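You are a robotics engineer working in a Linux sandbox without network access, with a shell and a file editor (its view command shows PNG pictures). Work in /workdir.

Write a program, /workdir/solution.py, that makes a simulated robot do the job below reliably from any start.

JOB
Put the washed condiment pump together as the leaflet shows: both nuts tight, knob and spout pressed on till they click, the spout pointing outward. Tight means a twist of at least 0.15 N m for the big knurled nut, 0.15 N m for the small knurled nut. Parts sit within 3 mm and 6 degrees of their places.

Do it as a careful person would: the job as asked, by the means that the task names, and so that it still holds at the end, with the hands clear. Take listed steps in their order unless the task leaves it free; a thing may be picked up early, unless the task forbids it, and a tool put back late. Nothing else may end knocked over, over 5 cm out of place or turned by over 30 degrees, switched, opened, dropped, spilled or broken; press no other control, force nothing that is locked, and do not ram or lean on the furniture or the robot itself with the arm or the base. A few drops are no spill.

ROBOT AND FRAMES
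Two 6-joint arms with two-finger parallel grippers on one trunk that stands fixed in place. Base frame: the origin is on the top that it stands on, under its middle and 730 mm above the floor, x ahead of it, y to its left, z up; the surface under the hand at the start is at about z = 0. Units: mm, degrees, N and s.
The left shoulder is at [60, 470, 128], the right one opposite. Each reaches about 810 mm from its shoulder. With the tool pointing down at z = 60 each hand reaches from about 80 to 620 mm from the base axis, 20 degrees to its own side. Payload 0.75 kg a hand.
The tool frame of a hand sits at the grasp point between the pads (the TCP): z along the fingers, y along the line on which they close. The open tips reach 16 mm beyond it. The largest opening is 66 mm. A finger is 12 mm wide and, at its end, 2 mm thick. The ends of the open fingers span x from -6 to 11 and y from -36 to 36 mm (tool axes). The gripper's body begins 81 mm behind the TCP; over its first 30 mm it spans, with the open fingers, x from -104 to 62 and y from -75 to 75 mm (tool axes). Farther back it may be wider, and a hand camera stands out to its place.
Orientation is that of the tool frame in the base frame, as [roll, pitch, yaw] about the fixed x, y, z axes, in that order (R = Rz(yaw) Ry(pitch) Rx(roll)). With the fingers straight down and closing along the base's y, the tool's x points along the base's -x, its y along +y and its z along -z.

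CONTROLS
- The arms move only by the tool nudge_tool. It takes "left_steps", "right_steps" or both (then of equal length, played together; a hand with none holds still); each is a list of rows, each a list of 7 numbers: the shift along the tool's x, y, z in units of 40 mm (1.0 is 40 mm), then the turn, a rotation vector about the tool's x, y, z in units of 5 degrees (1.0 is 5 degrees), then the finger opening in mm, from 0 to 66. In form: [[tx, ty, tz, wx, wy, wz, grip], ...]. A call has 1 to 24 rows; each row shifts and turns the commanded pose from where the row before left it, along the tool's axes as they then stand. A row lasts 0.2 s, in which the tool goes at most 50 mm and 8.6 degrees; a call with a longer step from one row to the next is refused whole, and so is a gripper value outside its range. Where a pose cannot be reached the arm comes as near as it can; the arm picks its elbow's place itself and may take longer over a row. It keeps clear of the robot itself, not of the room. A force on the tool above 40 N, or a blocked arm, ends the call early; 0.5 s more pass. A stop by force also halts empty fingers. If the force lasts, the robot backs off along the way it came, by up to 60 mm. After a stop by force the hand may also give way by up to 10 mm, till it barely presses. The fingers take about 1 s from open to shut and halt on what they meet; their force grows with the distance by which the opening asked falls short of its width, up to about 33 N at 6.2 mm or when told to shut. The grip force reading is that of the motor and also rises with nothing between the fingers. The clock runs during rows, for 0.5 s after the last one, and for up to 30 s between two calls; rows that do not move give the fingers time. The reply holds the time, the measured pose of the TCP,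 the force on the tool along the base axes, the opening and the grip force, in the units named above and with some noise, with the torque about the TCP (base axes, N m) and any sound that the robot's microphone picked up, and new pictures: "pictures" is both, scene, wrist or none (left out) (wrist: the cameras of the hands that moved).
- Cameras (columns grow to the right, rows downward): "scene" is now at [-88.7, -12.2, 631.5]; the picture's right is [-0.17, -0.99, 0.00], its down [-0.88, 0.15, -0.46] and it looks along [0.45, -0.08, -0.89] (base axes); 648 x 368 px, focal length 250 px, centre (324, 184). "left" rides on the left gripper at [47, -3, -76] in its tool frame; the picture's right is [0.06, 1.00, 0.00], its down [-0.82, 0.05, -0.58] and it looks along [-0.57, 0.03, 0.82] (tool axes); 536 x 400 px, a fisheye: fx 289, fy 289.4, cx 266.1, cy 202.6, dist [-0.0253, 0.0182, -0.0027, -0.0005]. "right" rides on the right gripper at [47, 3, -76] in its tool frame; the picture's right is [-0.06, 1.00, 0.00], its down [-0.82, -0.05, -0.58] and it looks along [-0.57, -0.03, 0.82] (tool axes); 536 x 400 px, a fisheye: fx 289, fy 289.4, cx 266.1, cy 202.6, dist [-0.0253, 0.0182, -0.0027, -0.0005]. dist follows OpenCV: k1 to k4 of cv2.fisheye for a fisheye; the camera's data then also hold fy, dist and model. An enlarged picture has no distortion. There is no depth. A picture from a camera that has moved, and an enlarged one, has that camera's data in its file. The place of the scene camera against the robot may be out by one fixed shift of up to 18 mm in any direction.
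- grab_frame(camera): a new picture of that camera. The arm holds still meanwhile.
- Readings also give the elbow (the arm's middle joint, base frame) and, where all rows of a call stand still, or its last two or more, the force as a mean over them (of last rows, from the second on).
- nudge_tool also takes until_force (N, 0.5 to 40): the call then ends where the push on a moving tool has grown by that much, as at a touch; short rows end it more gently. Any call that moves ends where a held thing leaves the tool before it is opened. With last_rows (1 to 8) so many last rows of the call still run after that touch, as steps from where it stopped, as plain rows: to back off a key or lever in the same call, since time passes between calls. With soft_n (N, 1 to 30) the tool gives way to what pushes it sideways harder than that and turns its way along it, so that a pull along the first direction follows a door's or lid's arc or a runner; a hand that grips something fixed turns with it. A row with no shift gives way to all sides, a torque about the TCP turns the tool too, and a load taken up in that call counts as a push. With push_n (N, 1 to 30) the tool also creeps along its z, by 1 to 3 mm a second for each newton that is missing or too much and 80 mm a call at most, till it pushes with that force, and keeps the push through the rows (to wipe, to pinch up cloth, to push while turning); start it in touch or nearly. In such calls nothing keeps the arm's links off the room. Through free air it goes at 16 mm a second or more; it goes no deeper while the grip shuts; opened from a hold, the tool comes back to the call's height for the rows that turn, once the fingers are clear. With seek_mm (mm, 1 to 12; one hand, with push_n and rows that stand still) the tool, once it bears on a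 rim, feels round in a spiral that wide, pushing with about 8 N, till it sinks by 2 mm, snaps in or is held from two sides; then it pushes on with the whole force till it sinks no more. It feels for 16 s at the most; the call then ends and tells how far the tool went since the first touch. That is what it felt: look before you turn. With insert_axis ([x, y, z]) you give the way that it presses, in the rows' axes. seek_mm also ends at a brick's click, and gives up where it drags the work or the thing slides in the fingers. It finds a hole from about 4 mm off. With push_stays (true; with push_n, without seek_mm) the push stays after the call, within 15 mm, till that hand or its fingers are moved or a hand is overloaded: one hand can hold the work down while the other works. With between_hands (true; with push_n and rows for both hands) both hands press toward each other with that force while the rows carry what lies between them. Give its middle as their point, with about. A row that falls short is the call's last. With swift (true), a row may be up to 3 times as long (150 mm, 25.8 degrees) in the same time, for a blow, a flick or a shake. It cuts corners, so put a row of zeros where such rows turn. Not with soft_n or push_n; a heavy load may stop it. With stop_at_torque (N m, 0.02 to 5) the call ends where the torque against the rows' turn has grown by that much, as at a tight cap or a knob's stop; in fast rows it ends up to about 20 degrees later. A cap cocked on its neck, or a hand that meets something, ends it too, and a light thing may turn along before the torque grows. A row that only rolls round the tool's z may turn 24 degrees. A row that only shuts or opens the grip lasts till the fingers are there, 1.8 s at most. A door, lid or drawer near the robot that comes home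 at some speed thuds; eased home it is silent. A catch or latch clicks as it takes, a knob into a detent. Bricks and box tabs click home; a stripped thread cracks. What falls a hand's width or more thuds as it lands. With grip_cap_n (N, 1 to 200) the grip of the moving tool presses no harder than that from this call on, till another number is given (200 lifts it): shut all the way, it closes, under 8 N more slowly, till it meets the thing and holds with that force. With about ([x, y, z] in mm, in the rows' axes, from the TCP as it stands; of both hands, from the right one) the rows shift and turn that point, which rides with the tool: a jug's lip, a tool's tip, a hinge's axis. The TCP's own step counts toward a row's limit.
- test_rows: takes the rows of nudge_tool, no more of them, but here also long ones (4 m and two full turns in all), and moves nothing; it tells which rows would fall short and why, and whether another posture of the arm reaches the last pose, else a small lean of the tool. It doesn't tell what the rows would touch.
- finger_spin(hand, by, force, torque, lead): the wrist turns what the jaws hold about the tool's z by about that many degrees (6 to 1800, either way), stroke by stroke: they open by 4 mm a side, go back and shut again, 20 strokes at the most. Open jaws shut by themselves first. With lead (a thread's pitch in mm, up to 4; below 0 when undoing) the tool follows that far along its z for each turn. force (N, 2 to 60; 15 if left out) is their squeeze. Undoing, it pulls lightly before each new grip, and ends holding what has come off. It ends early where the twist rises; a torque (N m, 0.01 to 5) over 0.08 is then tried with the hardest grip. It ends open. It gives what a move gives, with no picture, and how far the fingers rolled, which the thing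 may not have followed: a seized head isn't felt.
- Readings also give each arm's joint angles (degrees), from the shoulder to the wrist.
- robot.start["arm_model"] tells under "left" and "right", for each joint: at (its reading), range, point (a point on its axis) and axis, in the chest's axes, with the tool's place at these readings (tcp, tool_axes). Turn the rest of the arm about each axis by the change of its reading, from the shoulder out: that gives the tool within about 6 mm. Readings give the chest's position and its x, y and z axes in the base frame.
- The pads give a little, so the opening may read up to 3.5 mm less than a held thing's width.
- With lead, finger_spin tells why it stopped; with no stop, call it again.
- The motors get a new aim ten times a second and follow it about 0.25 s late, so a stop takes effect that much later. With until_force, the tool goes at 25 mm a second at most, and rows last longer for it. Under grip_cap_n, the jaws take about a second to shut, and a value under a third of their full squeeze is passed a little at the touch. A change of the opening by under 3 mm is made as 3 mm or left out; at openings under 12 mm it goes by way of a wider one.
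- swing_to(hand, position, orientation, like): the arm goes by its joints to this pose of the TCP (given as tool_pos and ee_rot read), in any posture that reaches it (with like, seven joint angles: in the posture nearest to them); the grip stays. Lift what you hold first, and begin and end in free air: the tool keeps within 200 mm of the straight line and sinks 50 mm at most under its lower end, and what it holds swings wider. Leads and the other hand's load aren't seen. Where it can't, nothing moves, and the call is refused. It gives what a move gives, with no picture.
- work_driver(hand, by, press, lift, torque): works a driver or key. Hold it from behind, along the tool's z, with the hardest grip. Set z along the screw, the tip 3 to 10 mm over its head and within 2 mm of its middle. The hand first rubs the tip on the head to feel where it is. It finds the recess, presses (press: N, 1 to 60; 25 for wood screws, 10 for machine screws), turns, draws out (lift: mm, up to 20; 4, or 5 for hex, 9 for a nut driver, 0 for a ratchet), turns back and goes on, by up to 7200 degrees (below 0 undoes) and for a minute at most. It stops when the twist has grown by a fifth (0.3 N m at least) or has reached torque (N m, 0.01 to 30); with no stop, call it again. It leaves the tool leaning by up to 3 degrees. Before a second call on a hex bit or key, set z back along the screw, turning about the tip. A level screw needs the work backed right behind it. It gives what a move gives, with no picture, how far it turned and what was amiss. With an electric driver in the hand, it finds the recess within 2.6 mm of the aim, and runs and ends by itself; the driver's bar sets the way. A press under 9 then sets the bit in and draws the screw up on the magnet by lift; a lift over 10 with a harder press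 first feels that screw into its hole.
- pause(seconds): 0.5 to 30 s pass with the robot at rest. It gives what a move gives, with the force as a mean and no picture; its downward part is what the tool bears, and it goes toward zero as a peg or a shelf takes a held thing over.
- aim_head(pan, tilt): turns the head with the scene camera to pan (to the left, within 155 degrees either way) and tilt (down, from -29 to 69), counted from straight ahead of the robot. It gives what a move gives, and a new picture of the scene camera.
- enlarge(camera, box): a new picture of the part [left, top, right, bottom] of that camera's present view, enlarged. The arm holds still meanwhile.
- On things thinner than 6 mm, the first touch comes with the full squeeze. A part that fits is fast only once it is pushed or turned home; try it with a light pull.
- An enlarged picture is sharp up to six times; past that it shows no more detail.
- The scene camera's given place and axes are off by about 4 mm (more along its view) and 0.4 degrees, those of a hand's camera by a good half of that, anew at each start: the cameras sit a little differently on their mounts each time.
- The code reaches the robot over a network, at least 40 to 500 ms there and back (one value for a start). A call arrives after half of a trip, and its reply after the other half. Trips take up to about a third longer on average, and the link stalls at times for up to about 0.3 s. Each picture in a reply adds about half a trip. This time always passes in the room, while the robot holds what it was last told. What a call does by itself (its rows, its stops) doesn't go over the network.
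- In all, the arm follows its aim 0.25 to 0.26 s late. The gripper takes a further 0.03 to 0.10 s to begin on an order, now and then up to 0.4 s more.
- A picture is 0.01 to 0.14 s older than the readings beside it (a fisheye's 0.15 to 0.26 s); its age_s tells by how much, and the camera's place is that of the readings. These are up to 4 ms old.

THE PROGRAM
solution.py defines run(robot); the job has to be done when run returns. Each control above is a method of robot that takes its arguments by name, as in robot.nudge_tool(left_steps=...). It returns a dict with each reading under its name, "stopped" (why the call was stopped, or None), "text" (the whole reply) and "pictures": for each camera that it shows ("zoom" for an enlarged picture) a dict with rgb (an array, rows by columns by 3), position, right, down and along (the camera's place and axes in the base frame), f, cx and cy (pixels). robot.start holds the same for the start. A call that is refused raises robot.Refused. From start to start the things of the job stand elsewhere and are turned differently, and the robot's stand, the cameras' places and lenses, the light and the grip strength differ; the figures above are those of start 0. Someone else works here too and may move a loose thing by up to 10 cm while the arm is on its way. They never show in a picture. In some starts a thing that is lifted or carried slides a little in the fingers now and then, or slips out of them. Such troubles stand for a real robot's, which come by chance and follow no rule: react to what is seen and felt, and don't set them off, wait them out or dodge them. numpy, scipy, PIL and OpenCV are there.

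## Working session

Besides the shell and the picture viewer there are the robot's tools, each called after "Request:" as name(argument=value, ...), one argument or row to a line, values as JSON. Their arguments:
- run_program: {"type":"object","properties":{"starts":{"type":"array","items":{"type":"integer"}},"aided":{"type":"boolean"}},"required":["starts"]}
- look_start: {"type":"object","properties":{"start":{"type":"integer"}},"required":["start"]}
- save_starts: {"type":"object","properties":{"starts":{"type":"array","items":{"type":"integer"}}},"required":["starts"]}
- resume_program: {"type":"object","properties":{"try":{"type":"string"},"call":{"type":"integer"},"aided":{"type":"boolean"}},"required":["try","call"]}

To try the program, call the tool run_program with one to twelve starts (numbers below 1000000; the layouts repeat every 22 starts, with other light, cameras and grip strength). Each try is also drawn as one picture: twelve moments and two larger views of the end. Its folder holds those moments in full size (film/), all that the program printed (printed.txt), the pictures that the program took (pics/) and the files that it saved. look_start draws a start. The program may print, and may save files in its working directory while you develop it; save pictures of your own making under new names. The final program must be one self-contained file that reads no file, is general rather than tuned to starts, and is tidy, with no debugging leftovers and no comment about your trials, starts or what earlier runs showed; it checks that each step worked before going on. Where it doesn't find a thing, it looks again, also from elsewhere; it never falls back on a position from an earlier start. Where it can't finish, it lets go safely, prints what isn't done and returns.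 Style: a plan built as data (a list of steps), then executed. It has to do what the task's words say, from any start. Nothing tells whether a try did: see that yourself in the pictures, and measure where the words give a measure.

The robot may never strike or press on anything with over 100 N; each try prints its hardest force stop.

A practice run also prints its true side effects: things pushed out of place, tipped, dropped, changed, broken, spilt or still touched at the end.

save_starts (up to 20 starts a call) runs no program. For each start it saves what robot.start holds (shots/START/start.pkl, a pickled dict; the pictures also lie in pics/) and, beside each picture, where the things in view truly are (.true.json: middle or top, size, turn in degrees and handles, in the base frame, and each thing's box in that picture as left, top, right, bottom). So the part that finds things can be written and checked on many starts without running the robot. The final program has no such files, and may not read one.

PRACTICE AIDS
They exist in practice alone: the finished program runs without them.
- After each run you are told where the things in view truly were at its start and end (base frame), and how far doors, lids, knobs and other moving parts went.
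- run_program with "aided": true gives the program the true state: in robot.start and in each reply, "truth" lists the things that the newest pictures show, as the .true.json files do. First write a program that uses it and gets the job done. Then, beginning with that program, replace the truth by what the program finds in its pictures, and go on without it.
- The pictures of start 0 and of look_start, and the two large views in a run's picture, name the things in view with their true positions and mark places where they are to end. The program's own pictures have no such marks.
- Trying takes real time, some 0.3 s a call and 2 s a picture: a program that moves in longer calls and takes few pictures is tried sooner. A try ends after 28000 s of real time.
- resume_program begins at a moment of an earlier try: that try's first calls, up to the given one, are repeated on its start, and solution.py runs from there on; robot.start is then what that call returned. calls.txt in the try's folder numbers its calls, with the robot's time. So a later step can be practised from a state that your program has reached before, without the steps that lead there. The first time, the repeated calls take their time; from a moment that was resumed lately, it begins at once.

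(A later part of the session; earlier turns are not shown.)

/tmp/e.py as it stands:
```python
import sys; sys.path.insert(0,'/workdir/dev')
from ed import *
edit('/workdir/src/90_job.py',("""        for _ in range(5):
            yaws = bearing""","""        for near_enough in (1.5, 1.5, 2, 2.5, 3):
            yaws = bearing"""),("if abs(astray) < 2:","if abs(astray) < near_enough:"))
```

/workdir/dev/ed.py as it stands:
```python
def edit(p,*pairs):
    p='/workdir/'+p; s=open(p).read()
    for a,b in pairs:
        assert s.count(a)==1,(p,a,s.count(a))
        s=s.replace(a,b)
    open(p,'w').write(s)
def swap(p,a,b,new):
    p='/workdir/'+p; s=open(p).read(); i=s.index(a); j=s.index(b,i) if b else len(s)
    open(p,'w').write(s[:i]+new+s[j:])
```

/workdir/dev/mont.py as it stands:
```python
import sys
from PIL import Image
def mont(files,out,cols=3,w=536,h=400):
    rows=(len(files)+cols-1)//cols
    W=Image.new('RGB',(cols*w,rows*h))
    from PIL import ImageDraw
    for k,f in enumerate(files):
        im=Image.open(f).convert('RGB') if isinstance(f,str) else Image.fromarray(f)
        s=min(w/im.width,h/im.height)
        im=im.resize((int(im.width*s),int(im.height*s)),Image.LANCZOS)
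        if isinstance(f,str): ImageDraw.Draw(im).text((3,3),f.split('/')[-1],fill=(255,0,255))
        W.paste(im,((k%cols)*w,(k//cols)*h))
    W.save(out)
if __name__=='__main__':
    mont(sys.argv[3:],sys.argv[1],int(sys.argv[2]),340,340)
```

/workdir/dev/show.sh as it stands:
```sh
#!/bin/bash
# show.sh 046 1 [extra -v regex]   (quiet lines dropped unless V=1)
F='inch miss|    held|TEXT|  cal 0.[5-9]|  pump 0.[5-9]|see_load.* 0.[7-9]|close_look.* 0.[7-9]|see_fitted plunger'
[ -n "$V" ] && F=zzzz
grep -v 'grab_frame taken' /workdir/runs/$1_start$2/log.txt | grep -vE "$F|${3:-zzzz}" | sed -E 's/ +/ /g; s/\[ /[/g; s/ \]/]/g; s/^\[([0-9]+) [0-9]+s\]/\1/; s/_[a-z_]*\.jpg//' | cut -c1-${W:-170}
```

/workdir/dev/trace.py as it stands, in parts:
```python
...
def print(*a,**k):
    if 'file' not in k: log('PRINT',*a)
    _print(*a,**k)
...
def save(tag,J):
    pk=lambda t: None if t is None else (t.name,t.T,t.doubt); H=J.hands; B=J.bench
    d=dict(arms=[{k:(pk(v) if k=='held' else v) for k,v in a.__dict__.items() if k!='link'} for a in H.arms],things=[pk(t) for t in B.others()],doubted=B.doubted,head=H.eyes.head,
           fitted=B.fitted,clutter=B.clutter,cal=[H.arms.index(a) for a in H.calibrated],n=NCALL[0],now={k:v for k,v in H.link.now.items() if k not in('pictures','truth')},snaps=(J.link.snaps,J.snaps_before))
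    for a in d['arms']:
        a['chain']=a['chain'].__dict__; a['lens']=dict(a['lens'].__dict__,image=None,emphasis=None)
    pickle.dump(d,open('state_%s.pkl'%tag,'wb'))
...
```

Request:
run_program(
  starts=[6,7,8,9,10,11,13],
  aided=true,
)

```text
start 6: the program ran to its end; ended at 820 s after 485 calls; force stops 0; side effects: none; picture: runs/050_start6/film.png
truly, at the start (base frame, mm): pump body middle [297.0, -144.0, 64.0], turned -32.0 degrees; inlet ball middle [476.0, 141.0, 10.0], turned 178.0 degrees; outlet ball middle [176.0, 45.0, 7.0], turned 77.0 degrees; spring middle [414.0, 198.0, 29.0], turned 106.0 degrees; plunger middle [264.0, 141.0, 49.0], turned -150.0 degrees; cover plate middle [437.0, -405.0, 24.0], turned -92.0 degrees; portion collar middle [311.0, -261.0, 8.0], turned -109.0 degrees; portion collar middle [224.0, -257.0, 8.0], turned 37.0 degrees; big knurled nut middle [124.0, -161.0, 11.0], turned -44.0 degrees; small knurled nut middle [461.0, -161.0, 7.0], turned 41.0 degrees; plunger knob middle [473.0, -244.0, 13.0], turned -2.0 degrees; pump spout middle [156.0, -35.0, 17.0], turned -74.0 degrees; peg board middle [344.0, 35.0, 16.0], turned -90.0 degrees; divider middle [334.0, 214.0, 36.0], turned -90.0 degrees; divider middle [334.0, 247.0, 36.0], turned -90.0 degrees; divider middle [334.0, 280.0, 36.0], turned -90.0 degrees
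truly, at the end (base frame, mm): pump body middle [293.0, -148.0, 64.0], turned -34.0 degrees; outlet ball middle [323.0, -168.0, 124.0], turned 88.0 degrees; spring middle [265.0, -129.0, 47.0], turned 52.0 degrees; plunger middle [266.0, -129.0, 125.0], turned -170.0 degrees; cover plate middle [293.0, -148.0, 89.0], turned -34.0 degrees; portion collar middle [311.0, -261.0, 8.0], turned -109.0 degrees; portion collar middle [224.0, -257.0, 8.0], turned 37.0 degrees; big knurled nut middle [266.0, -129.0, 103.0], turned 90.0 degrees; small knurled nut middle [324.0, -168.0, 100.0], turned -50.0 degrees; plunger knob middle [473.0, -244.0, 13.0], turned -2.0 degrees; pump spout middle [122.0, -180.0, 11.0], turned -45.0 degrees; divider middle [334.0, 379.0, 36.0], turned -90.0 degrees; label dispenser middle [304.0, 540.0, 35.0], turned -90.0 degrees; divider middle [334.0, 346.0, 36.0], turned -90.0 degrees; drying board middle [363.0, -403.0, 10.0], turned -92.0 degrees; divider middle [334.0, 313.0, 36.0], turned -90.0 degrees
put the spout on the riser: the arm does not reach there
put the spout on the riser: the arm does not reach there
put the spout on the riser: the arm does not reach there
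put the spout on the riser: the arm does not reach there
put the spout on the riser: the arm does not reach there
Gave up: 5 tries have failed. Not done: put the spout on the riser; point the spout outward; press the spout on; put the first collar on the rod; put the second collar on the rod; put the knob on the rod; press the knob on; take the hands away

start 7: the program ran to its end; ended at 679 s after 364 calls; force stops 0; side effects: none; picture: runs/050_start7/film.png
truly, at the start (base frame, mm): pump body middle [334.0, -219.0, 64.0], turned 178.0 degrees; inlet ball middle [436.0, -75.0, 10.0], turned 132.0 degrees; outlet ball middle [161.0, -260.0, 7.0], turned -14.0 degrees; spring middle [464.0, -144.0, 29.0], turned -113.0 degrees; plunger middle [485.0, 117.0, 49.0], turned 140.0 degrees; cover plate middle [418.0, -385.0, 24.0], turned -90.0 degrees; portion collar middle [220.0, -221.0, 8.0], turned 57.0 degrees; portion collar middle [327.0, -512.0, 8.0], turned -164.0 degrees; big knurled nut middle [260.0, -106.0, 11.0], turned -136.0 degrees; small knurled nut middle [145.0, -320.0, 7.0], turned 157.0 degrees; plunger knob middle [93.0, -248.0, 13.0], turned 7.0 degrees; pump spout middle [296.0, 134.0, 19.0], turned -139.0 degrees; divider middle [334.0, 380.0, 36.0], turned -90.0 degrees; dispenser lid middle [439.0, 540.0, 18.0], turned -90.0 degrees; divider middle [334.0, 347.0, 36.0], turned -90.0 degrees; label dispenser middle [304.0, 540.0, 35.0], turned -90.0 degrees
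truly, at the end (base frame, mm): pump body middle [331.0, -222.0, 64.0], turned 177.0 degrees; inlet ball middle [364.0, -223.0, 28.0], turned 128.0 degrees; outlet ball middle [294.0, -221.0, 124.0], turned 119.0 degrees; spring middle [365.0, -225.0, 47.0], turned -84.0 degrees; plunger middle [364.0, -224.0, 125.0], turned -135.0 degrees; cover plate middle [331.0, -222.0, 89.0], turned 177.0 degrees; portion collar middle [220.0, -221.0, 8.0], turned 57.0 degrees; portion collar middle [327.0, -512.0, 8.0], turned -164.0 degrees; big knurled nut middle [364.0, -224.0, 103.0], turned -47.0 degrees; small knurled nut middle [294.0, -220.0, 100.0], turned 180.0 degrees; plunger knob middle [93.0, -248.0, 13.0], turned 7.0 degrees; pump spout middle [296.0, 134.0, 19.0], turned -139.0 degrees; divider middle [334.0, 380.0, 36.0], turned -90.0 degrees; label dispenser middle [304.0, 540.0, 35.0], turned -90.0 degrees; divider middle [334.0, 347.0, 36.0], turned -90.0 degrees; divider middle [334.0, 314.0, 36.0], turned -90.0 degrees
put the spout on the riser: there is no room to take hold of the spout
put the spout on the riser: there is no room to take hold of the spout
put the spout on the riser: there is no room to take hold of the spout
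put the spout on the riser: there is no room to take hold of the spout
put the spout on the riser: there is no room to take hold of the spout
Gave up: 5 tries have failed. Not done: put the spout on the riser; point the spout outward; press the spout on; put the first collar on the rod; put the second collar on the rod; put the knob on the rod; press the knob on; take the hands away

start 8: the program ran to its end; ended at 944 s after 473 calls; force stops 0; side effects: none; picture: runs/050_start8/film.png
truly, at the start (base frame, mm): pump body middle [431.0, -140.0, 64.0], turned -96.0 degrees; inlet ball middle [314.0, 163.0, 10.0], turned 21.0 degrees; outlet ball middle [170.0, -34.0, 7.0], turned 37.0 degrees; spring middle [199.0, 100.0, 29.0], turned 68.0 degrees; plunger middle [391.0, 147.0, 49.0], turned 82.0 degrees; cover plate middle [418.0, -362.0, 24.0], turned -86.0 degrees; portion collar middle [277.0, -162.0, 8.0], turned 16.0 degrees; portion collar middle [270.0, -297.0, 16.0], turned -13.0 degrees; big knurled nut middle [171.0, -361.0, 11.0], turned 150.0 degrees; small knurled nut middle [331.0, -171.0, 7.0], turned -34.0 degrees; plunger knob middle [203.0, -158.0, 13.0], turned 127.0 degrees; pump spout middle [298.0, -94.0, 11.0], turned 55.0 degrees; peg board middle [344.0, 35.0, 16.0], turned -90.0 degrees; drying board middle [345.0, -368.0, 10.0], turned -86.0 degrees; divider middle [334.0, 214.0, 36.0], turned -90.0 degrees; divider middle [334.0, 247.0, 36.0], turned -90.0 degrees
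truly, at the end (base frame, mm): pump body middle [426.0, -143.0, 64.0], turned -99.0 degrees; inlet ball middle [431.0, -109.0, 28.0], turned 43.0 degrees; outlet ball middle [421.0, -179.0, 124.0], turned -116.0 degrees; spring middle [431.0, -110.0, 47.0], turned 35.0 degrees; plunger middle [431.0, -110.0, 125.0], turned 148.0 degrees; cover plate middle [425.0, -143.0, 89.0], turned -99.0 degrees; portion collar middle [431.0, -110.0, 121.0], turned -97.0 degrees; portion collar middle [431.0, -110.0, 136.0], turned -113.0 degrees; big knurled nut middle [431.0, -110.0, 103.0], turned 10.0 degrees; small knurled nut middle [420.0, -179.0, 100.0], turned -49.0 degrees; plunger knob middle [431.0, -110.0, 177.0], turned -3.0 degrees; pump spout middle [417.0, -206.0, 135.0], turned -98.0 degrees; divider middle [334.0, 379.0, 36.0], turned -90.0 degrees; label dispenser middle [304.0, 540.0, 35.0], turned -90.0 degrees; divider middle [334.0, 346.0, 36.0], turned -90.0 degrees; dispenser lid middle [439.0, 540.0, 18.0], turned -90.0 degrees
press the knob on: the arm does not reach there
The pump is put together.

start 9: the program ran to its end; ended at 901 s after 510 calls; force stops 0; side effects: none; picture: runs/050_start9/film.png
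truly, at the start (base frame, mm): pump body middle [408.0, -107.0, 64.0], turned 176.0 degrees; inlet ball middle [292.0, -211.0, 10.0], turned 158.0 degrees; outlet ball middle [125.0, -13.0, 7.0], turned 82.0 degrees; spring middle [169.0, 21.0, 29.0], turned 173.0 degrees; plunger middle [474.0, 202.0, 11.0], turned -10.0 degrees; cover plate middle [436.0, -371.0, 24.0], turned -84.0 degrees; portion collar middle [442.0, -475.0, 12.0], turned 56.0 degrees; portion collar middle [346.0, -276.0, 12.0], turned 120.0 degrees; big knurled nut middle [219.0, -162.0, 11.0], turned -56.0 degrees; small knurled nut middle [264.0, -350.0, 15.0], turned 101.0 degrees; plunger knob middle [183.0, -316.0, 13.0], turned -152.0 degrees; pump spout middle [439.0, 5.0, 18.0], turned 157.0 degrees; divider middle [334.0, 380.0, 36.0], turned -90.0 degrees; dispenser lid middle [439.0, 540.0, 18.0], turned -90.0 degrees; divider middle [334.0, 347.0, 36.0], turned -90.0 degrees; label dispenser middle [304.0, 540.0, 35.0], turned -90.0 degrees
truly, at the end (base frame, mm): pump body middle [405.0, -106.0, 64.0], turned 172.0 degrees; plunger middle [438.0, -111.0, 125.0], turned 10.0 degrees; cover plate middle [405.0, -106.0, 89.0], turned 172.0 degrees; portion collar middle [438.0, -111.0, 121.0], turned -159.0 degrees; portion collar middle [438.0, -111.0, 136.0], turned 33.0 degrees; big knurled nut middle [438.0, -111.0, 103.0], turned 163.0 degrees; small knurled nut middle [369.0, -101.0, 100.0], turned 155.0 degrees; plunger knob middle [438.0, -111.0, 178.0], turned -56.0 degrees; pump spout middle [342.0, -96.0, 135.0], turned 170.0 degrees; divider middle [334.0, 380.0, 36.0], turned -90.0 degrees; label dispenser middle [304.0, 540.0, 35.0], turned -90.0 degrees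; divider middle [334.0, 347.0, 36.0], turned -90.0 degrees; divider middle [334.0, 314.0, 36.0], turned -90.0 degrees; dispenser lid middle [439.0, 540.0, 18.0], turned -90.0 degrees; drying board middle [363.0, -378.0, 10.0], turned -84.0 degrees; divider middle [334.0, 281.0, 36.0], turned -90.0 degrees
put the spout on the riser: the arm does not reach there
press the knob on: the arm does not reach there
press the knob on: the arm does not reach there
press the knob on: the arm does not reach there
press the knob on: the arm does not reach there
press the knob on: the arm does not reach there
Gave up: 5 tries have failed. Not done: press the knob on; take the hands away

start 10: the program ran to its end; ended at 12 s after 14 calls; force stops 0; side effects: none; picture: runs/050_start10/film.png
truly, at the start (base frame, mm): pump body middle [337.0, -157.0, 64.0], turned 119.0 degrees; inlet ball middle [445.0, 25.0, 18.0], turned -23.0 degrees; outlet ball middle [260.0, 152.0, 7.0], turned -19.0 degrees; spring middle [177.0, 22.0, 29.0], turned -121.0 degrees; plunger middle [569.0, 108.0, 49.0], turned -55.0 degrees; cover plate middle [423.0, -385.0, 24.0], turned -89.0 degrees; portion collar middle [355.0, -490.0, 12.0], turned 120.0 degrees; portion collar middle [526.0, -412.0, 8.0], turned -63.0 degrees; big knurled nut middle [209.0, -137.0, 11.0], turned 145.0 degrees; small knurled nut middle [338.0, -404.0, 15.0], turned -24.0 degrees; plunger knob middle [169.0, -311.0, 13.0], turned -174.0 degrees; pump spout middle [501.0, 156.0, 11.0], turned 118.0 degrees; divider middle [334.0, 380.0, 36.0], turned -90.0 degrees; divider middle [334.0, 347.0, 36.0], turned -90.0 degrees; dispenser lid middle [439.0, 540.0, 18.0], turned -90.0 degrees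; leaflet middle [607.0, 540.0, 133.0], turned -90.0 degrees
truly, at the end (base frame, mm): pump body middle [337.0, -157.0, 64.0], turned 119.0 degrees; inlet ball middle [445.0, 25.0, 18.0], turned -23.0 degrees; outlet ball middle [260.0, 152.0, 7.0], turned -19.0 degrees; spring middle [177.0, 22.0, 29.0], turned -121.0 degrees; plunger middle [569.0, 108.0, 49.0], turned -55.0 degrees; cover plate middle [423.0, -385.0, 24.0], turned -89.0 degrees; portion collar middle [355.0, -490.0, 12.0], turned 120.0 degrees; portion collar middle [526.0, -412.0, 8.0], turned -63.0 degrees; big knurled nut middle [209.0, -137.0, 11.0], turned 145.0 degrees; small knurled nut middle [338.0, -404.0, 15.0], turned -24.0 degrees; plunger knob middle [169.0, -311.0, 13.0], turned -174.0 degrees; pump spout middle [501.0, 156.0, 11.0], turned 118.0 degrees; divider middle [334.0, 380.0, 36.0], turned -90.0 degrees; label dispenser middle [304.0, 540.0, 35.0], turned -90.0 degrees; divider middle [334.0, 347.0, 36.0], turned -90.0 degrees; drying board middle [349.0, -386.0, 10.0], turned -89.0 degrees
put the inlet ball into the barrel: there is no room to take hold of the inlet ball
put the inlet ball into the barrel: there is no room to take hold of the inlet ball
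put the inlet ball into the barrel: there is no room to take hold of the inlet ball
put the inlet ball into the barrel: there is no room to take hold of the inlet ball
put the inlet ball into the barrel: there is no room to take hold of the inlet ball
Gave up: 5 tries have failed. Not done: put the inlet ball into the barrel; put the spring into the barrel; put the plunger into the barrel; lay the cover plate on; put the small nut on the riser; tighten the small nut; put the big nut on the barrel; tighten the big nut; put the outlet ball into the riser; put the spout on the riser; point the spout outward; press the spout on; put the first collar on the rod; put the second collar on the rod; put the knob on the rod; press the knob on; take the hands away

start 11: the program ran to its end; ended at 926 s after 528 calls; force stops 0; side effects: none; picture: runs/050_start11/film.png
truly, at the start (base frame, mm): pump body middle [342.0, -180.0, 64.0], turned -90.0 degrees; inlet ball middle [195.0, 153.0, 10.0], turned 111.0 degrees; outlet ball middle [192.0, -150.0, 7.0], turned 159.0 degrees; spring middle [73.0, 82.0, 29.0], turned -140.0 degrees; plunger middle [165.0, -11.0, 49.0], turned 91.0 degrees; cover plate middle [418.0, -385.0, 24.0], turned -90.0 degrees; portion collar middle [437.0, -115.0, 8.0], turned -61.0 degrees; portion collar middle [476.0, -179.0, 8.0], turned 47.0 degrees; big knurled nut middle [281.0, -311.0, 19.0], turned 63.0 degrees; small knurled nut middle [185.0, -205.0, 7.0], turned 44.0 degrees; plunger knob middle [418.0, -503.0, 13.0], turned -142.0 degrees; pump spout middle [239.0, -158.0, 17.0], turned -81.0 degrees; peg board middle [344.0, 35.0, 16.0], turned -90.0 degrees; divider middle [334.0, 214.0, 36.0],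 turned -90.0 degrees; divider middle [334.0, 247.0, 36.0], turned -90.0 degrees; divider middle [334.0, 280.0, 36.0], turned -90.0 degrees
truly, at the end (base frame, mm): pump body middle [336.0, -181.0, 64.0], turned -95.0 degrees; inlet ball middle [338.0, -148.0, 28.0], turned 87.0 degrees; outlet ball middle [332.0, -218.0, 124.0], turned 109.0 degrees; spring middle [339.0, -148.0, 47.0], turned -178.0 degrees; plunger middle [339.0, -148.0, 125.0], turned 161.0 degrees; cover plate middle [336.0, -181.0, 89.0], turned -95.0 degrees; portion collar middle [339.0, -148.0, 121.0], turned 180.0 degrees; portion collar middle [339.0, -148.0, 136.0], turned 56.0 degrees; big knurled nut middle [339.0, -148.0, 103.0], turned 87.0 degrees; small knurled nut middle [332.0, -218.0, 100.0], turned 42.0 degrees; plunger knob middle [339.0, -148.0, 177.0], turned 137.0 degrees; pump spout middle [329.0, -245.0, 135.0], turned -96.0 degrees; divider middle [334.0, 379.0, 36.0], turned -90.0 degrees; label dispenser middle [304.0, 540.0, 35.0], turned -90.0 degrees; divider middle [334.0, 346.0, 36.0], turned -90.0 degrees; divider middle [334.0, 313.0, 36.0], turned -90.0 degrees
The pump is put together.

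start 13: the program ran to its end; ended at 991 s after 556 calls; force stops 0; side effects: none; picture: runs/050_start13/film.png
truly, at the start (base frame, mm): pump body middle [319.0, -139.0, 64.0], turned 148.0 degrees; inlet ball middle [481.0, 119.0, 10.0], turned -115.0 degrees; outlet ball middle [440.0, 196.0, 7.0], turned -51.0 degrees; spring middle [193.0, -12.0, 14.0], turned 89.0 degrees; plunger middle [447.0, -107.0, 49.0], turned 18.0 degrees; cover plate middle [418.0, -385.0, 24.0], turned -90.0 degrees; portion collar middle [453.0, -243.0, 8.0], turned -144.0 degrees; portion collar middle [245.0, -488.0, 12.0], turned 9.0 degrees; big knurled nut middle [156.0, -327.0, 11.0], turned -52.0 degrees; small knurled nut middle [177.0, -244.0, 7.0], turned 147.0 degrees; plunger knob middle [255.0, -368.0, 21.0], turned 86.0 degrees; pump spout middle [174.0, 95.0, 17.0], turned -160.0 degrees; divider middle [334.0, 379.0, 36.0], turned -90.0 degrees; dispenser lid middle [439.0, 540.0, 18.0], turned -90.0 degrees; divider middle [334.0, 346.0, 36.0], turned -90.0 degrees; drying board middle [344.0, -385.0, 10.0], turned -90.0 degrees
truly, at the end (base frame, mm): pump body middle [315.0, -141.0, 64.0], turned 146.0 degrees; plunger middle [343.0, -160.0, 125.0], turned 13.0 degrees; cover plate middle [316.0, -140.0, 89.0], turned 146.0 degrees; portion collar middle [342.0, -160.0, 121.0], turned 62.0 degrees; portion collar middle [342.0, -160.0, 136.0], turned 172.0 degrees; big knurled nut middle [343.0, -160.0, 103.0], turned 174.0 degrees; small knurled nut middle [285.0, -120.0, 100.0], turned 178.0 degrees; plunger knob middle [343.0, -160.0, 177.0], turned 37.0 degrees; pump spout middle [263.0, -104.0, 135.0], turned 145.0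 degrees; divider middle [334.0, 379.0, 36.0], turned -90.0 degrees; label dispenser middle [304.0, 540.0, 35.0], turned -90.0 degrees; divider middle [334.0, 346.0, 36.0], turned -90.0 degrees; drying board middle [344.0, -385.0, 10.0], turned -90.0 degrees; divider middle [334.0, 313.0, 36.0], turned -90.0 degrees; dispenser lid middle [439.0, 540.0, 18.0], turned -90.0 degrees; divider middle [334.0, 280.0, 36.0], turned -90.0 degrees
The pump is put together.
```

```bash
cd /workdir; sed -i 's#/workdir/src/90_job.py#src/90_job.py#' /tmp/e.py; python /tmp/e.py; dev/show.sh 050 6 | sed -n '/STEP 10/,$p' | head -70; echo ------; dev/show.sh 050 7 | sed -n '/STEP 10/,$p' | head; echo -----; dev/show.sh 050 10
```

```text
362 STEP 10 put the spout on the riser robot 603 s cpu 117 MB 435
362 PLAN spout relay right cost 35.6 open 45 tilt 140.0 [68. 48. 60. 26. 97. 51.] [45. 8. 145. 61. 57. -136.] [155. -35. 18.] [115. -212. 14.]
363 go right [65. 52. 45. 26. 109. 55.] miss [-0.53 -1.41 -0.07 -0.34 -0.01 0.18] lag [0.04 -0.75 -0.7 0.06 -0. 0.01]
366 glide miss [0.27 0.59 -5. -0.26 -0.07 0.25] F [4.2 9.2 -0.6]
369 glide miss [-0.29 -0.15 -4.26 -0.17 0. -0.06] F [-0.1 -0.2 -1.1]
371 grip 0 28.1 32.6
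372 glide miss [-0.19 0.17 -2.66 -0.24 0.01 -0.06] F [4.4 10. -0.6]
373 LOAD MOVED spout [-0.05 0.72 -0.74 -1.46 4.19 0.96]
376 go right [43. 5. 144. 59. 63. -133.] miss [0.9 1.53 3.26 0.52 -0.59 -0.04] lag [-0.06 -1.04 -0.48 0.16 0.23 0.02]
377 cal 0.00 0 [-7.14 -6.4 5.24 -0.06 -0.08 -0.19] d126
378 LOAD MOVED spout [0.08 -0.06 -0.2 2.52 4.3 -0.34]
379 glide miss [1.35 0.29 1.56 0.23 -0.18 -0.07] F [0.4 -0.3 -3.3]
380 glide miss [-0.04 0.23 1.25 0.15 -0.2 0.06] F [-0.3 0.5 -2.7]
381 grip 45 45.1 0.1
382 PLAN spout direct right cost 15.4 open 45 tilt 60.0 [99. 12. 124. -28. 66. -19.] [57. -11. 143. -131. 16. 138.] [120. -180. 11.] [323. -167. 118.]
389 go right [103. 9. 117. -24. 77. -20.] miss [-1.01 -1.79 -1.09 -0.28 0.15 -0.42] lag [-0.03 -0.71 -0.5 0.01 0.21 -0.02]
393 glide miss [-0.15 0.8 -0.75 -0.18 -0.05 -0.07] F [-0.2 1.3 -1.6]
397 glide miss [0.34 0.11 0.16 -0.09 0.04 -0.17] F [-0.1 0.7 -2.1]
400 grip 0 27.3 33.1
402 glide miss [-0.71 -0.14 1.76 0.2 0.17 -0.04] F [-0.1 0.3 -1.]
403 SETBACK in move the arm does not reach there
403 PRINT put the spout on the riser: the arm does not reach there
404 grip 44.0 43.5 0.0
404 WITHDRAWN left None
405 WITHDRAWN right spout
405 SETBACK in move the arm does not reach there
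405 PRINT put the spout on the riser: the arm does not reach there
406 grip 44.0 43.5 0.1
406 WITHDRAWN left None
407 WITHDRAWN right spout
411 go right [78. 20. 104. 7. 84. 32.] miss [1.65 -0.9 -1.68 -0.34 -0.2 0.08] lag [0.06 -0.86 -0.33 -0.02 0.02 0.17]
414 glide miss [-1.07 0.48 -0.46 -0.1 0. 0.08] F [0.2 3.8 -1.]
416 glide miss [0.37 -0.93 -0.91 0.14 -0.05 0.1] F [-0.8 -1.9 -1.8]
417 grip 41 41.3 0.0
420 SET ASIDE
420 PLAN spout direct right cost 13.7 open 45 tilt 60.0 [78. 23. 106. 7. 79. 31.] [57. -11. 143. -131. 16. 139.] [120. -181. 12.] [323. -167. 118.]
421 go right [77. 22. 97. 7. 89. 32.] miss [-0.35 0.66 -0.5 0.14 0. 0.16] lag [0.02 -0.92 -0.31 0.02 0.04 0.13]
423 close_look spout 0.64 [-0.46 -1.22 -0.61 -1.2 0.22 1.79] d132
423 FIND ['spout'] 0.3 2s -> spout [120. -181. 11.] tilt 90 a0.54 d133
424 close_look spout 0.66 [0.18 0.28 0.17 -0.19 1.11 -0.29] d134
426 glide miss [1.14 0.62 0.42 0.11 -0.12 -0.11] F [0.3 1. 0.6]
428 close_look spout 0.68 [0.03 -0.11 0.02 -1.07 0.32 -0.42] d135
430 glide miss [-0.7 -0.38 0.36 0.14 -0.01 -0.24] F [-0.4 -3.3 -0.7]
433 grip 0 27.3 32.9
435 glide miss [-0.24 -1.05 -1.31 -0.22 -0.03 -0.12] F [-1. -1.7 -2.6]
436 SETBACK in move the arm does not reach there
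436 PRINT put the spout on the riser: the arm does not reach there
437 grip 44.0 43.5 0.0
437 WITHDRAWN left None
439 glide miss [0. -0. 0.04 0.01 -0. 0.] F [-1.1 -2.9 -1.]
439 WITHDRAWN right spout
439 SETBACK in move the arm does not reach there
439 PRINT put the spout on the riser: the arm does not reach there
440 grip 44.0 43.5 0.2
440 WITHDRAWN left None
441 WITHDRAWN right spout
442 go right [78. 20. 105. 7. 83. 31.] miss [0.03 0.33 0.02 0.11 -0.16 0.22] lag [0.02 -0.83 -0.43 0.06 0.18 0.01]
445 glide miss [0.28 0.32 0.53 -0.1 0.23 0.1] F [-0.1 -0.9 -1.5]
447 glide miss [0.29 0.59 -0.36 0.08 0.06 -0.07] F [0.5 1.9 0.2]
448 grip 41 41.3 0.1
451 SET ASIDE
451 PLAN spout direct right cost 15.7 open 45 tilt 60.0 [78. 23. 106. 7. 79. 32.] [57. -11. 143. -131. 16. 139.] [120. -179. 12.] [323. -167. 118.]
452 go right [77. 22. 96. 7. 90. 32.] miss [-0.01 -0.22 -0.82 -0.18 -0.05 0.06] lag [0.02 -0.95 -0.38 0.12 0.08 0.13]
454 close_look spout 0.63 [0.27 0.05 -1.12 -1.13 0.04 1.32] d138
454 FIND ['spout'] 0.3 2s -> spout [120. -179. 11.] tilt 89 a0.50 d139
455 close_look spout 0.65 [0.41 -0.28 -0.03 -0.84 1.35 -0.01] d140
457 glide miss [-0.23 0.57 0.33 -0.09 -0.17 -0.27] F [0.4 2.4 0.1]
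461 glide miss [-0.34 0.58 0.64 0.23 0.17 0.04] F [0.7 1.2 -1.3]
464 grip 0 27.3 32.8
466 glide miss [0.41 0.85 -0.9 -0.02 0.09 0.1] F [-0.2 2.7 -1.]
------
354 STEP 10 put the spout on the riser robot 631 s cpu 97 MB 426
354 SETBACK in plan there is no room to take hold of the spout
354 PRINT put the spout on the riser: there is no room to take hold of the spout
355 grip 66.1 66.1 0.0
356 WITHDRAWN right None
356 SETBACK in plan there is no room to take hold of the spout
356 PRINT put the spout on the riser: there is no room to take hold of the spout
357 grip 66.1 66.1 0.1
358 WITHDRAWN right None
358 SETBACK in plan there is no room to take hold of the spout
-----
0 STEP 0 find the parts robot 0 s cpu 0 MB 98
2 SWING right [-3.2 0.9 -4.7 -0. 1.1 0.1] [-3.67 0.92 0.21]
4 SWING left [2.5 -0.6 -4.2 0.1 1.1 -0.1] [2.01 -0.59 0.77]
14 FIND ['first leaflet', 'second leaflet'] 0.35 1s -> first leaflet [591. 543. 131.] tilt 120 a0.75; second leaflet [567. -153. 131.] tilt 120 a0.75 d001
14 FIND ['peg board', 'drying board'] 0.35 5s -> peg board [343. 35. 16.] tilt 0 a0.62; drying board [348. -386. 10.] tilt 0 a0.57 d002
14 FIND ['body'] 0.35 3s -> body [336. -157. 64.] tilt 0 a0.68 d003
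14 FIND 8 0.6 11s -> big nut [208. -137. 11.] tilt 0 a0.83; small nut [338. -404. 15.] tilt 0 a0.79; first collar [526. -413. 8.] tilt 0 a0.86; knob [168. -310. 13.] tilt
14 FIND 4 0.35 14s -> spring [178. 22. 29.] tilt 0 a0.64; cover plate [422. -384. 24.] tilt 0 a0.64; plunger [570. 108. 49.] tilt 0 a0.65; spout [497. 155. 13.] tilt 87 a
14 STEP 1 put the inlet ball into the barrel robot 7 s cpu 35 MB 435
14 SETBACK in plan there is no room to take hold of the inlet ball
14 PRINT put the inlet ball into the barrel: there is no room to take hold of the inlet ball
14 SETBACK in plan there is no room to take hold of the inlet ball
14 PRINT put the inlet ball into the barrel: there is no room to take hold of the inlet ball
14 SETBACK in plan there is no room to take hold of the inlet ball
14 PRINT put the inlet ball into the barrel: there is no room to take hold of the inlet ball
14 SETBACK in plan there is no room to take hold of the inlet ball
14 PRINT put the inlet ball into the barrel: there is no room to take hold of the inlet ball
14 SETBACK in plan there is no room to take hold of the inlet ball
14 PRINT put the inlet ball into the barrel: there is no room to take hold of the inlet ball
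14 PRINT Gave up: 5 tries have failed. Not done: put the inlet ball into the barrel; put the spring into the barrel; put the plunger into the barrel; lay the cover plate 
```

```bash
cd /workdir; dev/show.sh 050 9 | sed -n '/STEP 15/,$p' | tail -32; echo; dev/show.sh 050 8 | sed -n '/STEP 16/,$p' | head -30; cat src/60_bench.py; cat dev/off.py
```

```text
499 grip 45.0 44.4 0.1
499 WITHDRAWN left None
499 SETBACK in move the arm does not reach there
499 PRINT press the knob on: the arm does not reach there
500 grip 64.9 64.8 0.0
500 WITHDRAWN right None
501 grip 45.0 44.4 0.1
501 WITHDRAWN left None
501 SETBACK in move the arm does not reach there
501 PRINT press the knob on: the arm does not reach there
502 grip 74.8 64.8 0.2
502 WITHDRAWN right None
503 grip 45.0 44.4 0.0
503 WITHDRAWN left None
503 SETBACK in move the arm does not reach there
503 PRINT press the knob on: the arm does not reach there
504 grip 74.8 64.8 0.0
504 WITHDRAWN right None
505 grip 45.0 44.4 0.1
505 WITHDRAWN left None
505 SETBACK in move the arm does not reach there
505 PRINT press the knob on: the arm does not reach there
506 grip 74.8 64.8 0.1
506 WITHDRAWN right None
507 grip 45.0 44.4 0.0
507 WITHDRAWN left None
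508 grip 66.0 64.8 0.1
508 WITHDRAWN right None
509 grip 45.0 44.4 0.1
509 WITHDRAWN left None
510 go right [-1. -15. 94. -2. 103. -5.] miss [-2.89 0.31 4.26 -0.19 -1.16 -0.07] lag [-0.04 -0.77 -0.49 -0.04 -0.09 0.02]
510 PRINT Gave up: 5 tries have failed. Not done: press the knob on; take the hands away

458 STEP 16 press the knob on robot 918 s cpu 117 MB 437
459 go right [45. 39. 32. -1. 109. -14.] miss [-0.06 -0.56 2.13 0.15 -0.36 -0.09] lag [0.03 -0.95 -0.64 0.01 -0.05 0.1]
462 glide miss [0.86 0.38 -2.4 -0.17 -0.03 -0.1] F [-2.2 -2.4 -3.]
463 bear 6 [0.39 0.34 0.3 0.07 -0.15 -0.06] [-3.9 -3.4 2.5]
464 bear 9 [0. 0.25 0.31 0.01 -0.05 -0.05] [-3.7 -3.4 5.]
465 bear 12 [-0.11 0.05 0.11 -0.06 0.01 -0.05] [-3.2 -3.5 7.]
466 bear 15 [0.13 0.05 0.01 -0.06 0.09 -0.11] [-6.6 -6.2 9.1]
467 bear 18 [0.31 0.23 -0.21 -0.04 0.02 -0.11] [6.8 6.2 21.4]
468 bear 21 [0.68 0.32 -1.22 -0. 0.03 -0.12] [-3.6 -3.3 16.4]
469 bear 3 [0.38 0.22 -0.88 -0.01 0.11 -0.12] [-2. -3. -0.9]
469 SETBACK in glide the arm does not reach there
469 PRINT press the knob on: the arm does not reach there
471 WITHDRAWN right None
472 see_fitted knob 0.91 True [-0.06 -0.02 -0.03 -0.16 0.3 -0.] d173
472 MISFIT knob [0.02 -0.06 -0.03 -0.27 -0.21 0.] body [425.68 -142.19] -98.7
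472 MISFIT knob [-0. 0. 0. -0. 0. 0.] body [425.68 -142.19] -98.7
472 STEP 17 take the hands away robot 938 s cpu 118 MB 437
473 go right [-2. -16. 94. -1. 101. -0.] miss [-0.15 1.4 5.8 0.04 -1. 0.09] lag [-0.08 -0.71 -0.51 0.04 -0.01 0.01]
473 PRINT The pump is put together.


# ---------------------------------------------------------------------------
# What is on the bench, and how much room it leaves to a hand.
# ---------------------------------------------------------------------------

BOARD_TOP, RAIL_TOP = 8.0, 20.0


class Bench:
    """things: all that has been found, by name. fitted: the parts that are in the pump.
    doubted: things that are no longer where they were last seen. clutter: points that stand for
    whatever else is on the table."""

    def __init__(self):
        self.things = {}
        self.fitted = ["body"]
        self.doubted = set()
        self.clutter = np.zeros((0, 3))

    @property
    def pump(self):
        return [self.things[name] for name in self.fitted if name in self.things]

    def others(self, *names):
        return [thing for name, thing in self.things.items() if name not in names]

    def lost(self, names):
        return [name for name in names if name in self.doubted or name not in self.things]

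    def in_pump(self, place):
        """The pose of a part that sits at this place in the body's frame."""
        return self.things["body"].T @ frame(place)

    def kind(self, name):
        """What to look for under a name: the body comes with all that is in it."""
        if name != "body" or len(self.pump) < 2:
            return KINDS[name]
        back = inverse(self.things[name].T)
        return KINDS[name]._replace(thing=Thing(name, [thing.moved(back) for thing in self.pump]))

    def without(self, names):
        other = copy.copy(self)
        other.things = {thing.name: thing for thing in self.others(*names, *self.fitted * ("body" in names))}
        return other

    def put(self, thing):
        """Notes where a thing has been found."""
        if thing.name == "body" and self.pump:
            self.move_pump(thing.T @ inverse(self.things["body"].T))
        else:
            self.things[thing.name] = thing
        self.doubted.discard(thing.name)

    def move_pump(self, move):
        for thing in self.pump:
            self.things[thing.name] = thing.moved(move)

    def floor(self, points, margin=0.0, rails=False):
        """The height of the table or of a board under points."""
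        height = np.zeros(points.shape[:-1])
        for board in (self.things[name] for name in BOARDS if name in self.things):
            for slab in board.shapes if rails else board.shapes[:1]:
                if isinstance(slab, Slab):
                    height[slab.covers(apply(inverse(board.T), points), margin)] = slab.high
        return height

    def uneven(self, point, radius):
        """Whether a board's edge runs near a point."""
        return bool(np.ptp(self.floor(point + circle(radius, 10)[0] * radius)))

    def collides(self, thing):
        """Whether a thing would reach well into another."""
        rivals = self.others(*BOARDS) if thing.name in PARTS else self.others()
        pairs = [pair for other in rivals for pair in itertools.permutations((thing, other))]
        return any(a.contains(b.beads()).mean() > 0.08 for a, b in pairs)

    def beads(self, *but):
        """Points on all that rises above the floor."""
        clouds = [self.clutter] + [thing.beads() for thing in (POLE, FOOT, ARM_BASE)]
        for thing in self.others(*but):
            cloud = thing.beads()
            clouds.append(cloud[cloud[:, 2] > BOARD_TOP + 1] if thing.name in BOARDS else cloud)
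        return np.concatenate(clouds)


def distance_to(hull, points):
    return (points @ hull.normals.T - hull.offsets).max(1).min(initial=100.0)


def hand_room(T, opening, beads):
    """How far the points lie from the fingers and from the rest of the hand, beyond what each needs."""
    points = apply(inverse(T), beads)
    points = points[(np.abs(points - (-20, 0, -95)) < (130, 115, 150)).all(1)]
    points[:, 1] = np.abs(points[:, 1])
    behind = points[points[:, 2] < -40]
    return min(distance_to(jaws(opening).shapes[0], points) - 2, *(distance_to(part, behind) - 7 for part in HAND))


def floor_room(T, opening, bench):
    """The same for the floor, and for many poses at once."""
    rooms = []
    for shapes, need in ((jaws(opening).shapes, 1.5), (HAND, 7)):
        corners = np.concatenate([shape.corners for shape in shapes])
        points = corners @ np.swapaxes(T[..., :3, :3], -1, -2) + T[..., None, :3, 3]
        rooms.append((points[..., 2] - bench.floor(points, 1.5)).min(-1) - need)
    return np.minimum(*rooms)


def forearm_room(arm, q, tree):
    elbow, wrist = arm.chain.skeleton(q + arm.errors[:6])[0][[2, 4]]
    return tree.query(np.linspace(elbow, wrist, 10))[0].min() - 45
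from lib import *
import types
NCALL=[0]
_t=open('/workdir/dev/trace.py').read()
exec(_t[_t.index('def restore'):_t.index('def resume')],globals())
def offline(path):
    return restore(types.SimpleNamespace(start={}),path)
def lv(folder,k):
    d,groups,hid=pickle.load(open(f'/workdir/runs/{folder}/d{k:03d}.pkl','rb'))
    V=View.__new__(View); V.__dict__=d; V.image=d['image'].astype(np.float32)/256; V.emphasis=np.ones(V.image.shape[:2],np.float32)
    mk=lambda n,T,o=None: (jaws(o) if n=='fingers' else KINDS[n].thing).at(T)
    return V,[[mk(*t) for t in g if t[0] in KINDS] for g in groups],[mk(*t) for t in hid if t[0] in KINDS or t[0]=='fingers']
def out(*ims): Image.fromarray(np.hstack(ims)).save('/workdir/pics/a.png')
```

```bash
cd /workdir; cat src/45_parts.py src/40_chain.py; cat dev/lib.py; ls runs/050_start10 runs/050_start7 | head -40
```

```text
# ---------------------------------------------------------------------------
# The pump's parts and what stands round them. A part's origin is the middle of
# its foot as it sits in the pump; the spout and the riser point along x.
# ---------------------------------------------------------------------------

BARREL, RISER = vec(-33, 0, 0), vec(37, 0, 0)


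def fillet(radius, height, size, top):
    """The profile of a rounded rim."""
    angles = np.radians((90, 60, 30, 0) if top else (0, 30, 60, 90))
    return [(radius - size + size * np.sin(a), height + (-size if top else size) * (1 - np.cos(a))) for a in angles]


def spout_shapes():
    path = [(13.5, 0, 28.3), (47, 0, 32.6), (52, 0, 30), (63.6, 0, 15.2)]
    cap = Lathe([(14.5, 0), *fillet(14.5, 36, 2.5, True)], rings=[(11.3, 0, -1)])
    return [cap] + [pipe(a, b, 5.4, rims=(False, b is path[-1])) for a, b in zip(path, path[1:])]


def rests(*ways):
    """Rotations in which a thing may lie: each way is (spin, pitch, yaws)."""
    return [turn(Z * yaw) @ turn(Y * pitch) @ turn(Z * spin) for spin, pitch, yaws in ways for yaw in yaws]


def every(degrees, span=360):
    return range(0, span, degrees)


STANDING, INVERTED = (0, 0, [0]), (0, 180, [0])
Kind = namedtuple("Kind", "thing tone rests leaning steady")


def kind(name, shapes, tone, ways, leaning=(), steady=(STANDING,)):
    """ways: how the thing may lie on the flat; leaning: how on a board's edge; steady: how it may be set down."""
    return name, Kind(Thing(name, shapes), tone, rests(*ways), rests(*leaning), rests(*steady))


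COLLAR = [drum(12, 0, 15, rings=[(6.3, 15, 1), (6.3, 0, -1)])], "yellow", [STANDING, (0, 90, every(30, 180))], \
    [(0, 26, every(45))]
LEAFLET = [Slab(np.array(oblong(300, 420)) - (150, 0), -3, 0)], "white", [(0, 119.5, range(-42, 43, 3))]
KINDS = dict([
    kind("body", [Slab(oblong(134.4, 74.5, 18), 0, 17.8),
                  drum(20.9, 17.8, 85, place=frame(BARREL)),
                  drum(18, 85, 107, rings=[(15.3, 107, 1)], place=frame(BARREL)),
                  drum(13.9, 17.8, 85, place=frame(RISER)),
                  drum(11, 85, 128, rings=[(7.6, 128, 1)], place=frame(RISER))], None, [(0, 0, every(10))]),
    kind("cover plate", [Slab(oblong(148, 58), 0, 8, holes=[(BARREL[0], 0, 18.9), (RISER[0], 0, 11.8)])],
         "black", [(0, 0, every(6))], steady=[(0, 0, every(45))]),
    kind("inlet ball", [Ball(9.5)], "white", [STANDING]),
    kind("outlet ball", [Ball(7)], "red", [STANDING]),
    kind("first collar", *COLLAR),
    kind("second collar", *COLLAR),
    kind("knob", [Lathe(fillet(18.8, 12.2, 2.7, False) + fillet(18.8, 26, 2.7, True)),
                  drum(10.8, 0, 12.2, rings=[(6.1, 0, -1)], rims=(True, False))], "black",
         [STANDING, INVERTED, (0, 90, every(20)), (0, 58, every(30))], [(0, 22, every(60))],
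         [STANDING, (0, 90, every(45))]),
    kind("big nut", [drum(23.5, 0, 21, rings=[(6.3, 21, 1), (18.4, 0, -1)])], None,
         [STANDING, INVERTED, (0, 90, every(30))], [(0, 13, every(60))], [STANDING, (0, 90, every(45))]),
    kind("small nut", [drum(16.5, 0, 14, rings=[(11.4, 14, 1), (11.4, 0, -1)])], None,
         [STANDING, (0, 90, every(30, 180))], [(0, 18, every(60))]),
    kind("plunger", [Lathe([(14, 0), (14.9, 1), (14.9, 16.3)], rings=[(14.9, 6, 0), (14.9, 9.6, 0)]),
                     Lathe([(5.9, 16.3), (5.9, 96.5), (4.9, 97.5)])], "white",
         [STANDING, (0, 96.3, every(10))], steady=[STANDING, (0, 96.3, every(45))]),
    kind("spout", spout_shapes(), None,
         [(0, 0, every(20)), (0, 178, every(12)), (82, 90, every(12)), (-82, 90, every(12))],
         [(side * spin, pitch, every(12)) for side in (1, -1) for spin, pitch in ((86, 76), (86, 108), (97, 90))],
         [(82, 90, every(45)), (-82, 90, every(45)), (0, 178, every(45))]),
    kind("spring", [Coil(12.85, 1.1, np.interp(np.arange(199) / 22, (0.75, 8.25), (1.15, 56.85)), 22)], None,
         [(0, 0, every(45)), (0, 90, every(12)), (180, 90, every(12, 180))], steady=[STANDING, (0, 90, every(45))]),
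    kind("peg board", [Slab(oblong(169, 219), 0, 8),
                       drum(10.3, 8, 32.5, place=frame((-40, 75.3, 0))),
                       drum(9.3, 8, 25, place=frame((-45, 0.3, 0))),
                       drum(20.1, 8, 19.7, rings=[(15.9, 19.7, 1)], place=frame((40, 5.4, 0))),
                       drum(11, 8, 10.5, rings=[(7, 10.5, 1)], place=frame((-45, -70, 0))),
                       drum(8.8, 8, 10, rings=[(5, 10, 1)], place=frame((40, -70, 0)))], "blue", [(0, 0, every(3))]),
    kind("drying board", [Slab(oblong(189, 229), 0, 8)]
         + [Slab(np.array(oblong(8, 68)) + (x, 74), 8, 20) for x in (-60, 60)], "blue", [(0, 0, every(3))]),
    kind("first leaflet", *LEAFLET),
    kind("second leaflet", *LEAFLET),
])
BOARDS, LEAFLETS = ("peg board", "drying board"), ("first leaflet", "second leaflet")
PARTS = [name for name in KINDS if name not in BOARDS + LEAFLETS]

POLE = Thing("trunk", [pipe((0, 0, 30), (-150, 0, 560), 30)])
FOOT = Thing("trunk foot", [drum(50.3, 0, 32.6, rims=(False, True))], frame((1.8, 0.3, 0)))
ARM_PLATE = Thing("arm plate", [Slab([111.3 * heading(22.5 + 45 * k)[:2] for k in range(8)], 0, 6)])
ARM_TURRET = Thing("arm turret", [drum(72, 6, 80), block((-300, -85), (-70, 70), (0, 60))])
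STAND = [FOOT] + [ARM_PLATE.at(frame((60, y, 0))) for y in (470, -470)]
ARM_BASE = Thing("arm base", [drum(105, 0, 6), drum(72, 6, 80)], STAND[2].T)
UPRIGHTS = [POLE] + [ARM_TURRET.at(plate.T) for plate in STAND[1:]]
# ---------------------------------------------------------------------------
# Kinematics of an arm: waist, shoulder, elbow, forearm roll, wrist, wrist roll.
# ---------------------------------------------------------------------------

JOINTS = [0, 1, 3, 4, 5, 6]
JOINT_AXES = np.array([Z, Y, Y, Z, Y, Z])
DOWN = np.diag([-1.0, 1.0, -1.0])


def hinge(axis, degrees):
    c, s = np.cos(np.radians(degrees)), np.sin(np.radians(degrees))
    return np.array([[c, -s, 0], [s, c, 0], [0, 0, 1]] if axis[2] else [[c, 0, s], [0, 1, 0], [-s, 0, c]])


class Chain:
    def __init__(self, model, chest):
        at, axes, points = (np.array(model[key], float)[JOINTS] for key in ("at", "axis", "point"))
        shoulder, elbow, wrist = points[[1, 2, 4]]
        self.signs = np.ones(6)
        R = np.eye(3)
        for j, axis in enumerate(JOINT_AXES):
            self.signs[j] = np.sign(axes[j] @ R @ axis)
            R = R @ hinge(axis, self.signs[j] * at[j])
            if j == 1:
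                upper = R.T @ (elbow - shoulder) * (1, 0, 1)
        self.shoulder = shoulder + chest[2] * Z
        self.links = np.array([0 * Z, upper, 0 * Z, norm(wrist - elbow) * Z, 0 * Z, norm(model["tcp"] - wrist) * Z])
        self.low, self.high = np.sort(np.array(model["range"])[JOINTS] * self.signs[:, None]).T

    def skeleton(self, q):
        """The joints' places and axes, and the tool's pose."""
        p, R, places, axes = self.shoulder, np.eye(3), [], []
        for axis, angle, link in zip(JOINT_AXES, q, self.links):
            R = R @ hinge(axis, angle)
            places.append(p)
            axes.append(R @ axis)
            p = p + R @ link
        return np.array(places), np.array(axes), frame(p, R)

    def pose(self, q):
        return self.skeleton(q)[2]

    def jacobian(self, q):
        places, axes, T = self.skeleton(q)
        return np.vstack([np.radians(np.cross(axes, T[:3, 3] - places)).T, axes.T])

    def postures(self, T):
        """The joint angles that reach poses with the elbow up and the wrist bent down; NaN where none do."""
        R = T[..., :3, :3]
        w = T[..., :3, 3] - R @ self.links[5] - self.shoulder
        a, b, c = norm(self.links[1]), self.links[3, 2], norm(w, axis=-1)
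        c = np.where((c > abs(a - b) + 20) & (c < a + b - 2), c, np.nan)
        waist = np.arctan2(w[..., 1], w[..., 0])
        lean = np.arccos(w[..., 2] / c)
        shoulder = lean - np.arccos((a * a + c * c - b * b) / (2 * a * c)) - np.radians(angle_between(self.links[1], Z))
        fore = lean + np.arccos((b * b + c * c - a * a) / (2 * b * c))
        along = np.stack([np.sin(fore) * np.cos(waist), np.sin(fore) * np.sin(waist), np.cos(fore)], axis=-1)
        side = np.stack([-np.sin(waist), np.cos(waist), 0 * waist], axis=-1)
        R = np.stack([np.cross(side, along), side, along], axis=-2) @ R
        roll, spin = np.arctan2(R[..., 1, 2], R[..., 0, 2]), np.arctan2(R[..., 2, 1], -R[..., 2, 0])
        bend = np.arccos(np.clip(R[..., 2, 2], -1, 1))
        return np.degrees(np.stack([waist, shoulder, fore - shoulder, roll, bend, spin], axis=-1))

    def room(self, q):
        """Degrees left to the nearest joint limit."""
        return np.minimum(q - self.low, self.high - q).min(-1)
import glob, pickle, json, sys, os, time
for _f in sorted(glob.glob('/workdir/src/[0-9]*.py')):
    exec(compile(open(_f).read(), _f, 'exec'), globals())
from PIL import Image
sys.path.insert(0,'/workdir/dev')
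from mont import mont
np.set_printoptions(precision=2,suppress=True,linewidth=170)
def draw(view, things, hiders=(), up=1, crop=None, color=(255,0,255), spacing=4.0, base=None):
    im=np.clip(view.image,0,255).astype(np.uint8) if base is None else base
    _,px,_=view.outline(things,hiders,spacing)
    o=np.zeros(2)
    if crop is not None and len(px):
        lo=np.maximum(px.min(0)-crop,0).astype(int); hi=(px.max(0)+crop).astype(int)
        im=im[lo[1]:hi[1],lo[0]:hi[0]]; o=lo
    im=cv2.resize(im,None,fx=up,fy=up,interpolation=cv2.INTER_CUBIC)
    for p in px:
        q=((p-o+0.5)*up-0.5)*16
        cv2.circle(im,(int(q[0]),int(q[1])),14,color,-1,cv2.LINE_AA,4)
    return im
def survey_rec(s):
    d=glob.glob(f'/workdir/runs/00[78]_start{s}')[0]
    L=pickle.load(open(d+'/rec.pkl','rb'))
    truth={}
    for n,k,r in L:
        for o in r.get('truth',[]) or []: truth[(o['name'],tuple(o['centre']))]=o
    scene=[r for n,k,r in L if n=='aim_head'][0]['pictures']['scene']
    zooms=[r['pictures']['zoom'] for n,k,r in L if n=='enlarge']
    return scene,zooms,list(truth.values())
def mosaic_of(scene,zooms):
    tiles=[]
    for z in zooms[:9]:
        k=z['f']/scene['f']; u=int(round(scene['cx']-z['cx']/k)); v=int(round(scene['cy']-z['cy']/k))
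        ref=scene['rgb'][v:v+92,u:u+162].astype(np.float32); small=cv2.resize(z['rgb'],(162,92),interpolation=cv2.INTER_AREA).astype(np.float32)
        ok=(ref.max(2)<240)&(ref.min(2)>30)
        g=np.median(ref[ok]/np.maximum(small[ok],1),axis=0)
        tiles.append(np.clip(z['rgb']*g,0,255).astype(np.uint8))
    M=np.vstack([np.hstack(tiles[3*i:3*i+3]) for i in range(3)])
    return dict(zooms[0],rgb=M)

def load_view(run,k):
    d,groups,hid=pickle.load(open(glob.glob(f'/workdir/runs/{run:03d}_*/d{k:03d}.pkl')[0],'rb'))
    V=View.__new__(View); V.__dict__=d; V.image=d['image'].astype(np.float32)/256; V.emphasis=np.ones(V.image.shape[:2],np.float32)
    mk=lambda n,T,o=None: (jaws(o) if n=='fingers' else KINDS[n].thing).at(T)
    return V,[[mk(*t) for t in g if t[0] in KINDS] for g in groups],[mk(*t) for t in hid if t[0] in KINDS or t[0]=='fingers']
runs/050_start10:
calls.txt
d001_find.jpg
d002_find.jpg
d003_find.jpg
d004_find.jpg
film
film.png
log.txt
pics
printed.txt
solution.py
state_0.pkl
state_1.pkl
state_r14.pkl

runs/050_start7:
calls.txt
d001_find.jpg
d002_find.jpg
d003_find.jpg
d004_find.jpg
d005.pkl
d005_cal.jpg
d006_close_look_inlet_ball.jpg
d007.pkl
d007_cal.jpg
d008_close_look_inlet_ball.jpg
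d009_see_load_inlet_ball.jpg
d010_pump.jpg
d011_see_load_inlet_ball.jpg
d012_pump.jpg
d013_see_load_inlet_ball.jpg
d014.pkl
d014_pump.jpg
d015_shows_in_barrel_inlet_ball.jpg
d016_close_look_spring.jpg
d017_find.jpg
d018_close_look_spring.jpg
d019.pkl
```

```bash
cd /workdir; python - <<'E'
from PIL import Image
import glob
a=sorted(glob.glob('runs/050_start10/d00*find*.jpg'))[-1]; b=sorted(glob.glob('runs/050_start7/d00[1-5]*find*.jpg'))[-1]
print(a,b)
A=Image.open(a);B=Image.open(b); print(A.size)
w=A.size[0]; s=1000/w
im=Image.new('RGB',(1000,int(A.size[1]*s)*2))
im.paste(A.resize((1000,int(A.size[1]*s))),(0,0)); im.paste(B.resize((1000,int(A.size[1]*s))),(0,int(A.size[1]*s))); im.save('pics/a.png')
E
```

```text
runs/050_start10/d004_find.jpg runs/050_start7/d004_find.jpg
(1944, 1104)
```

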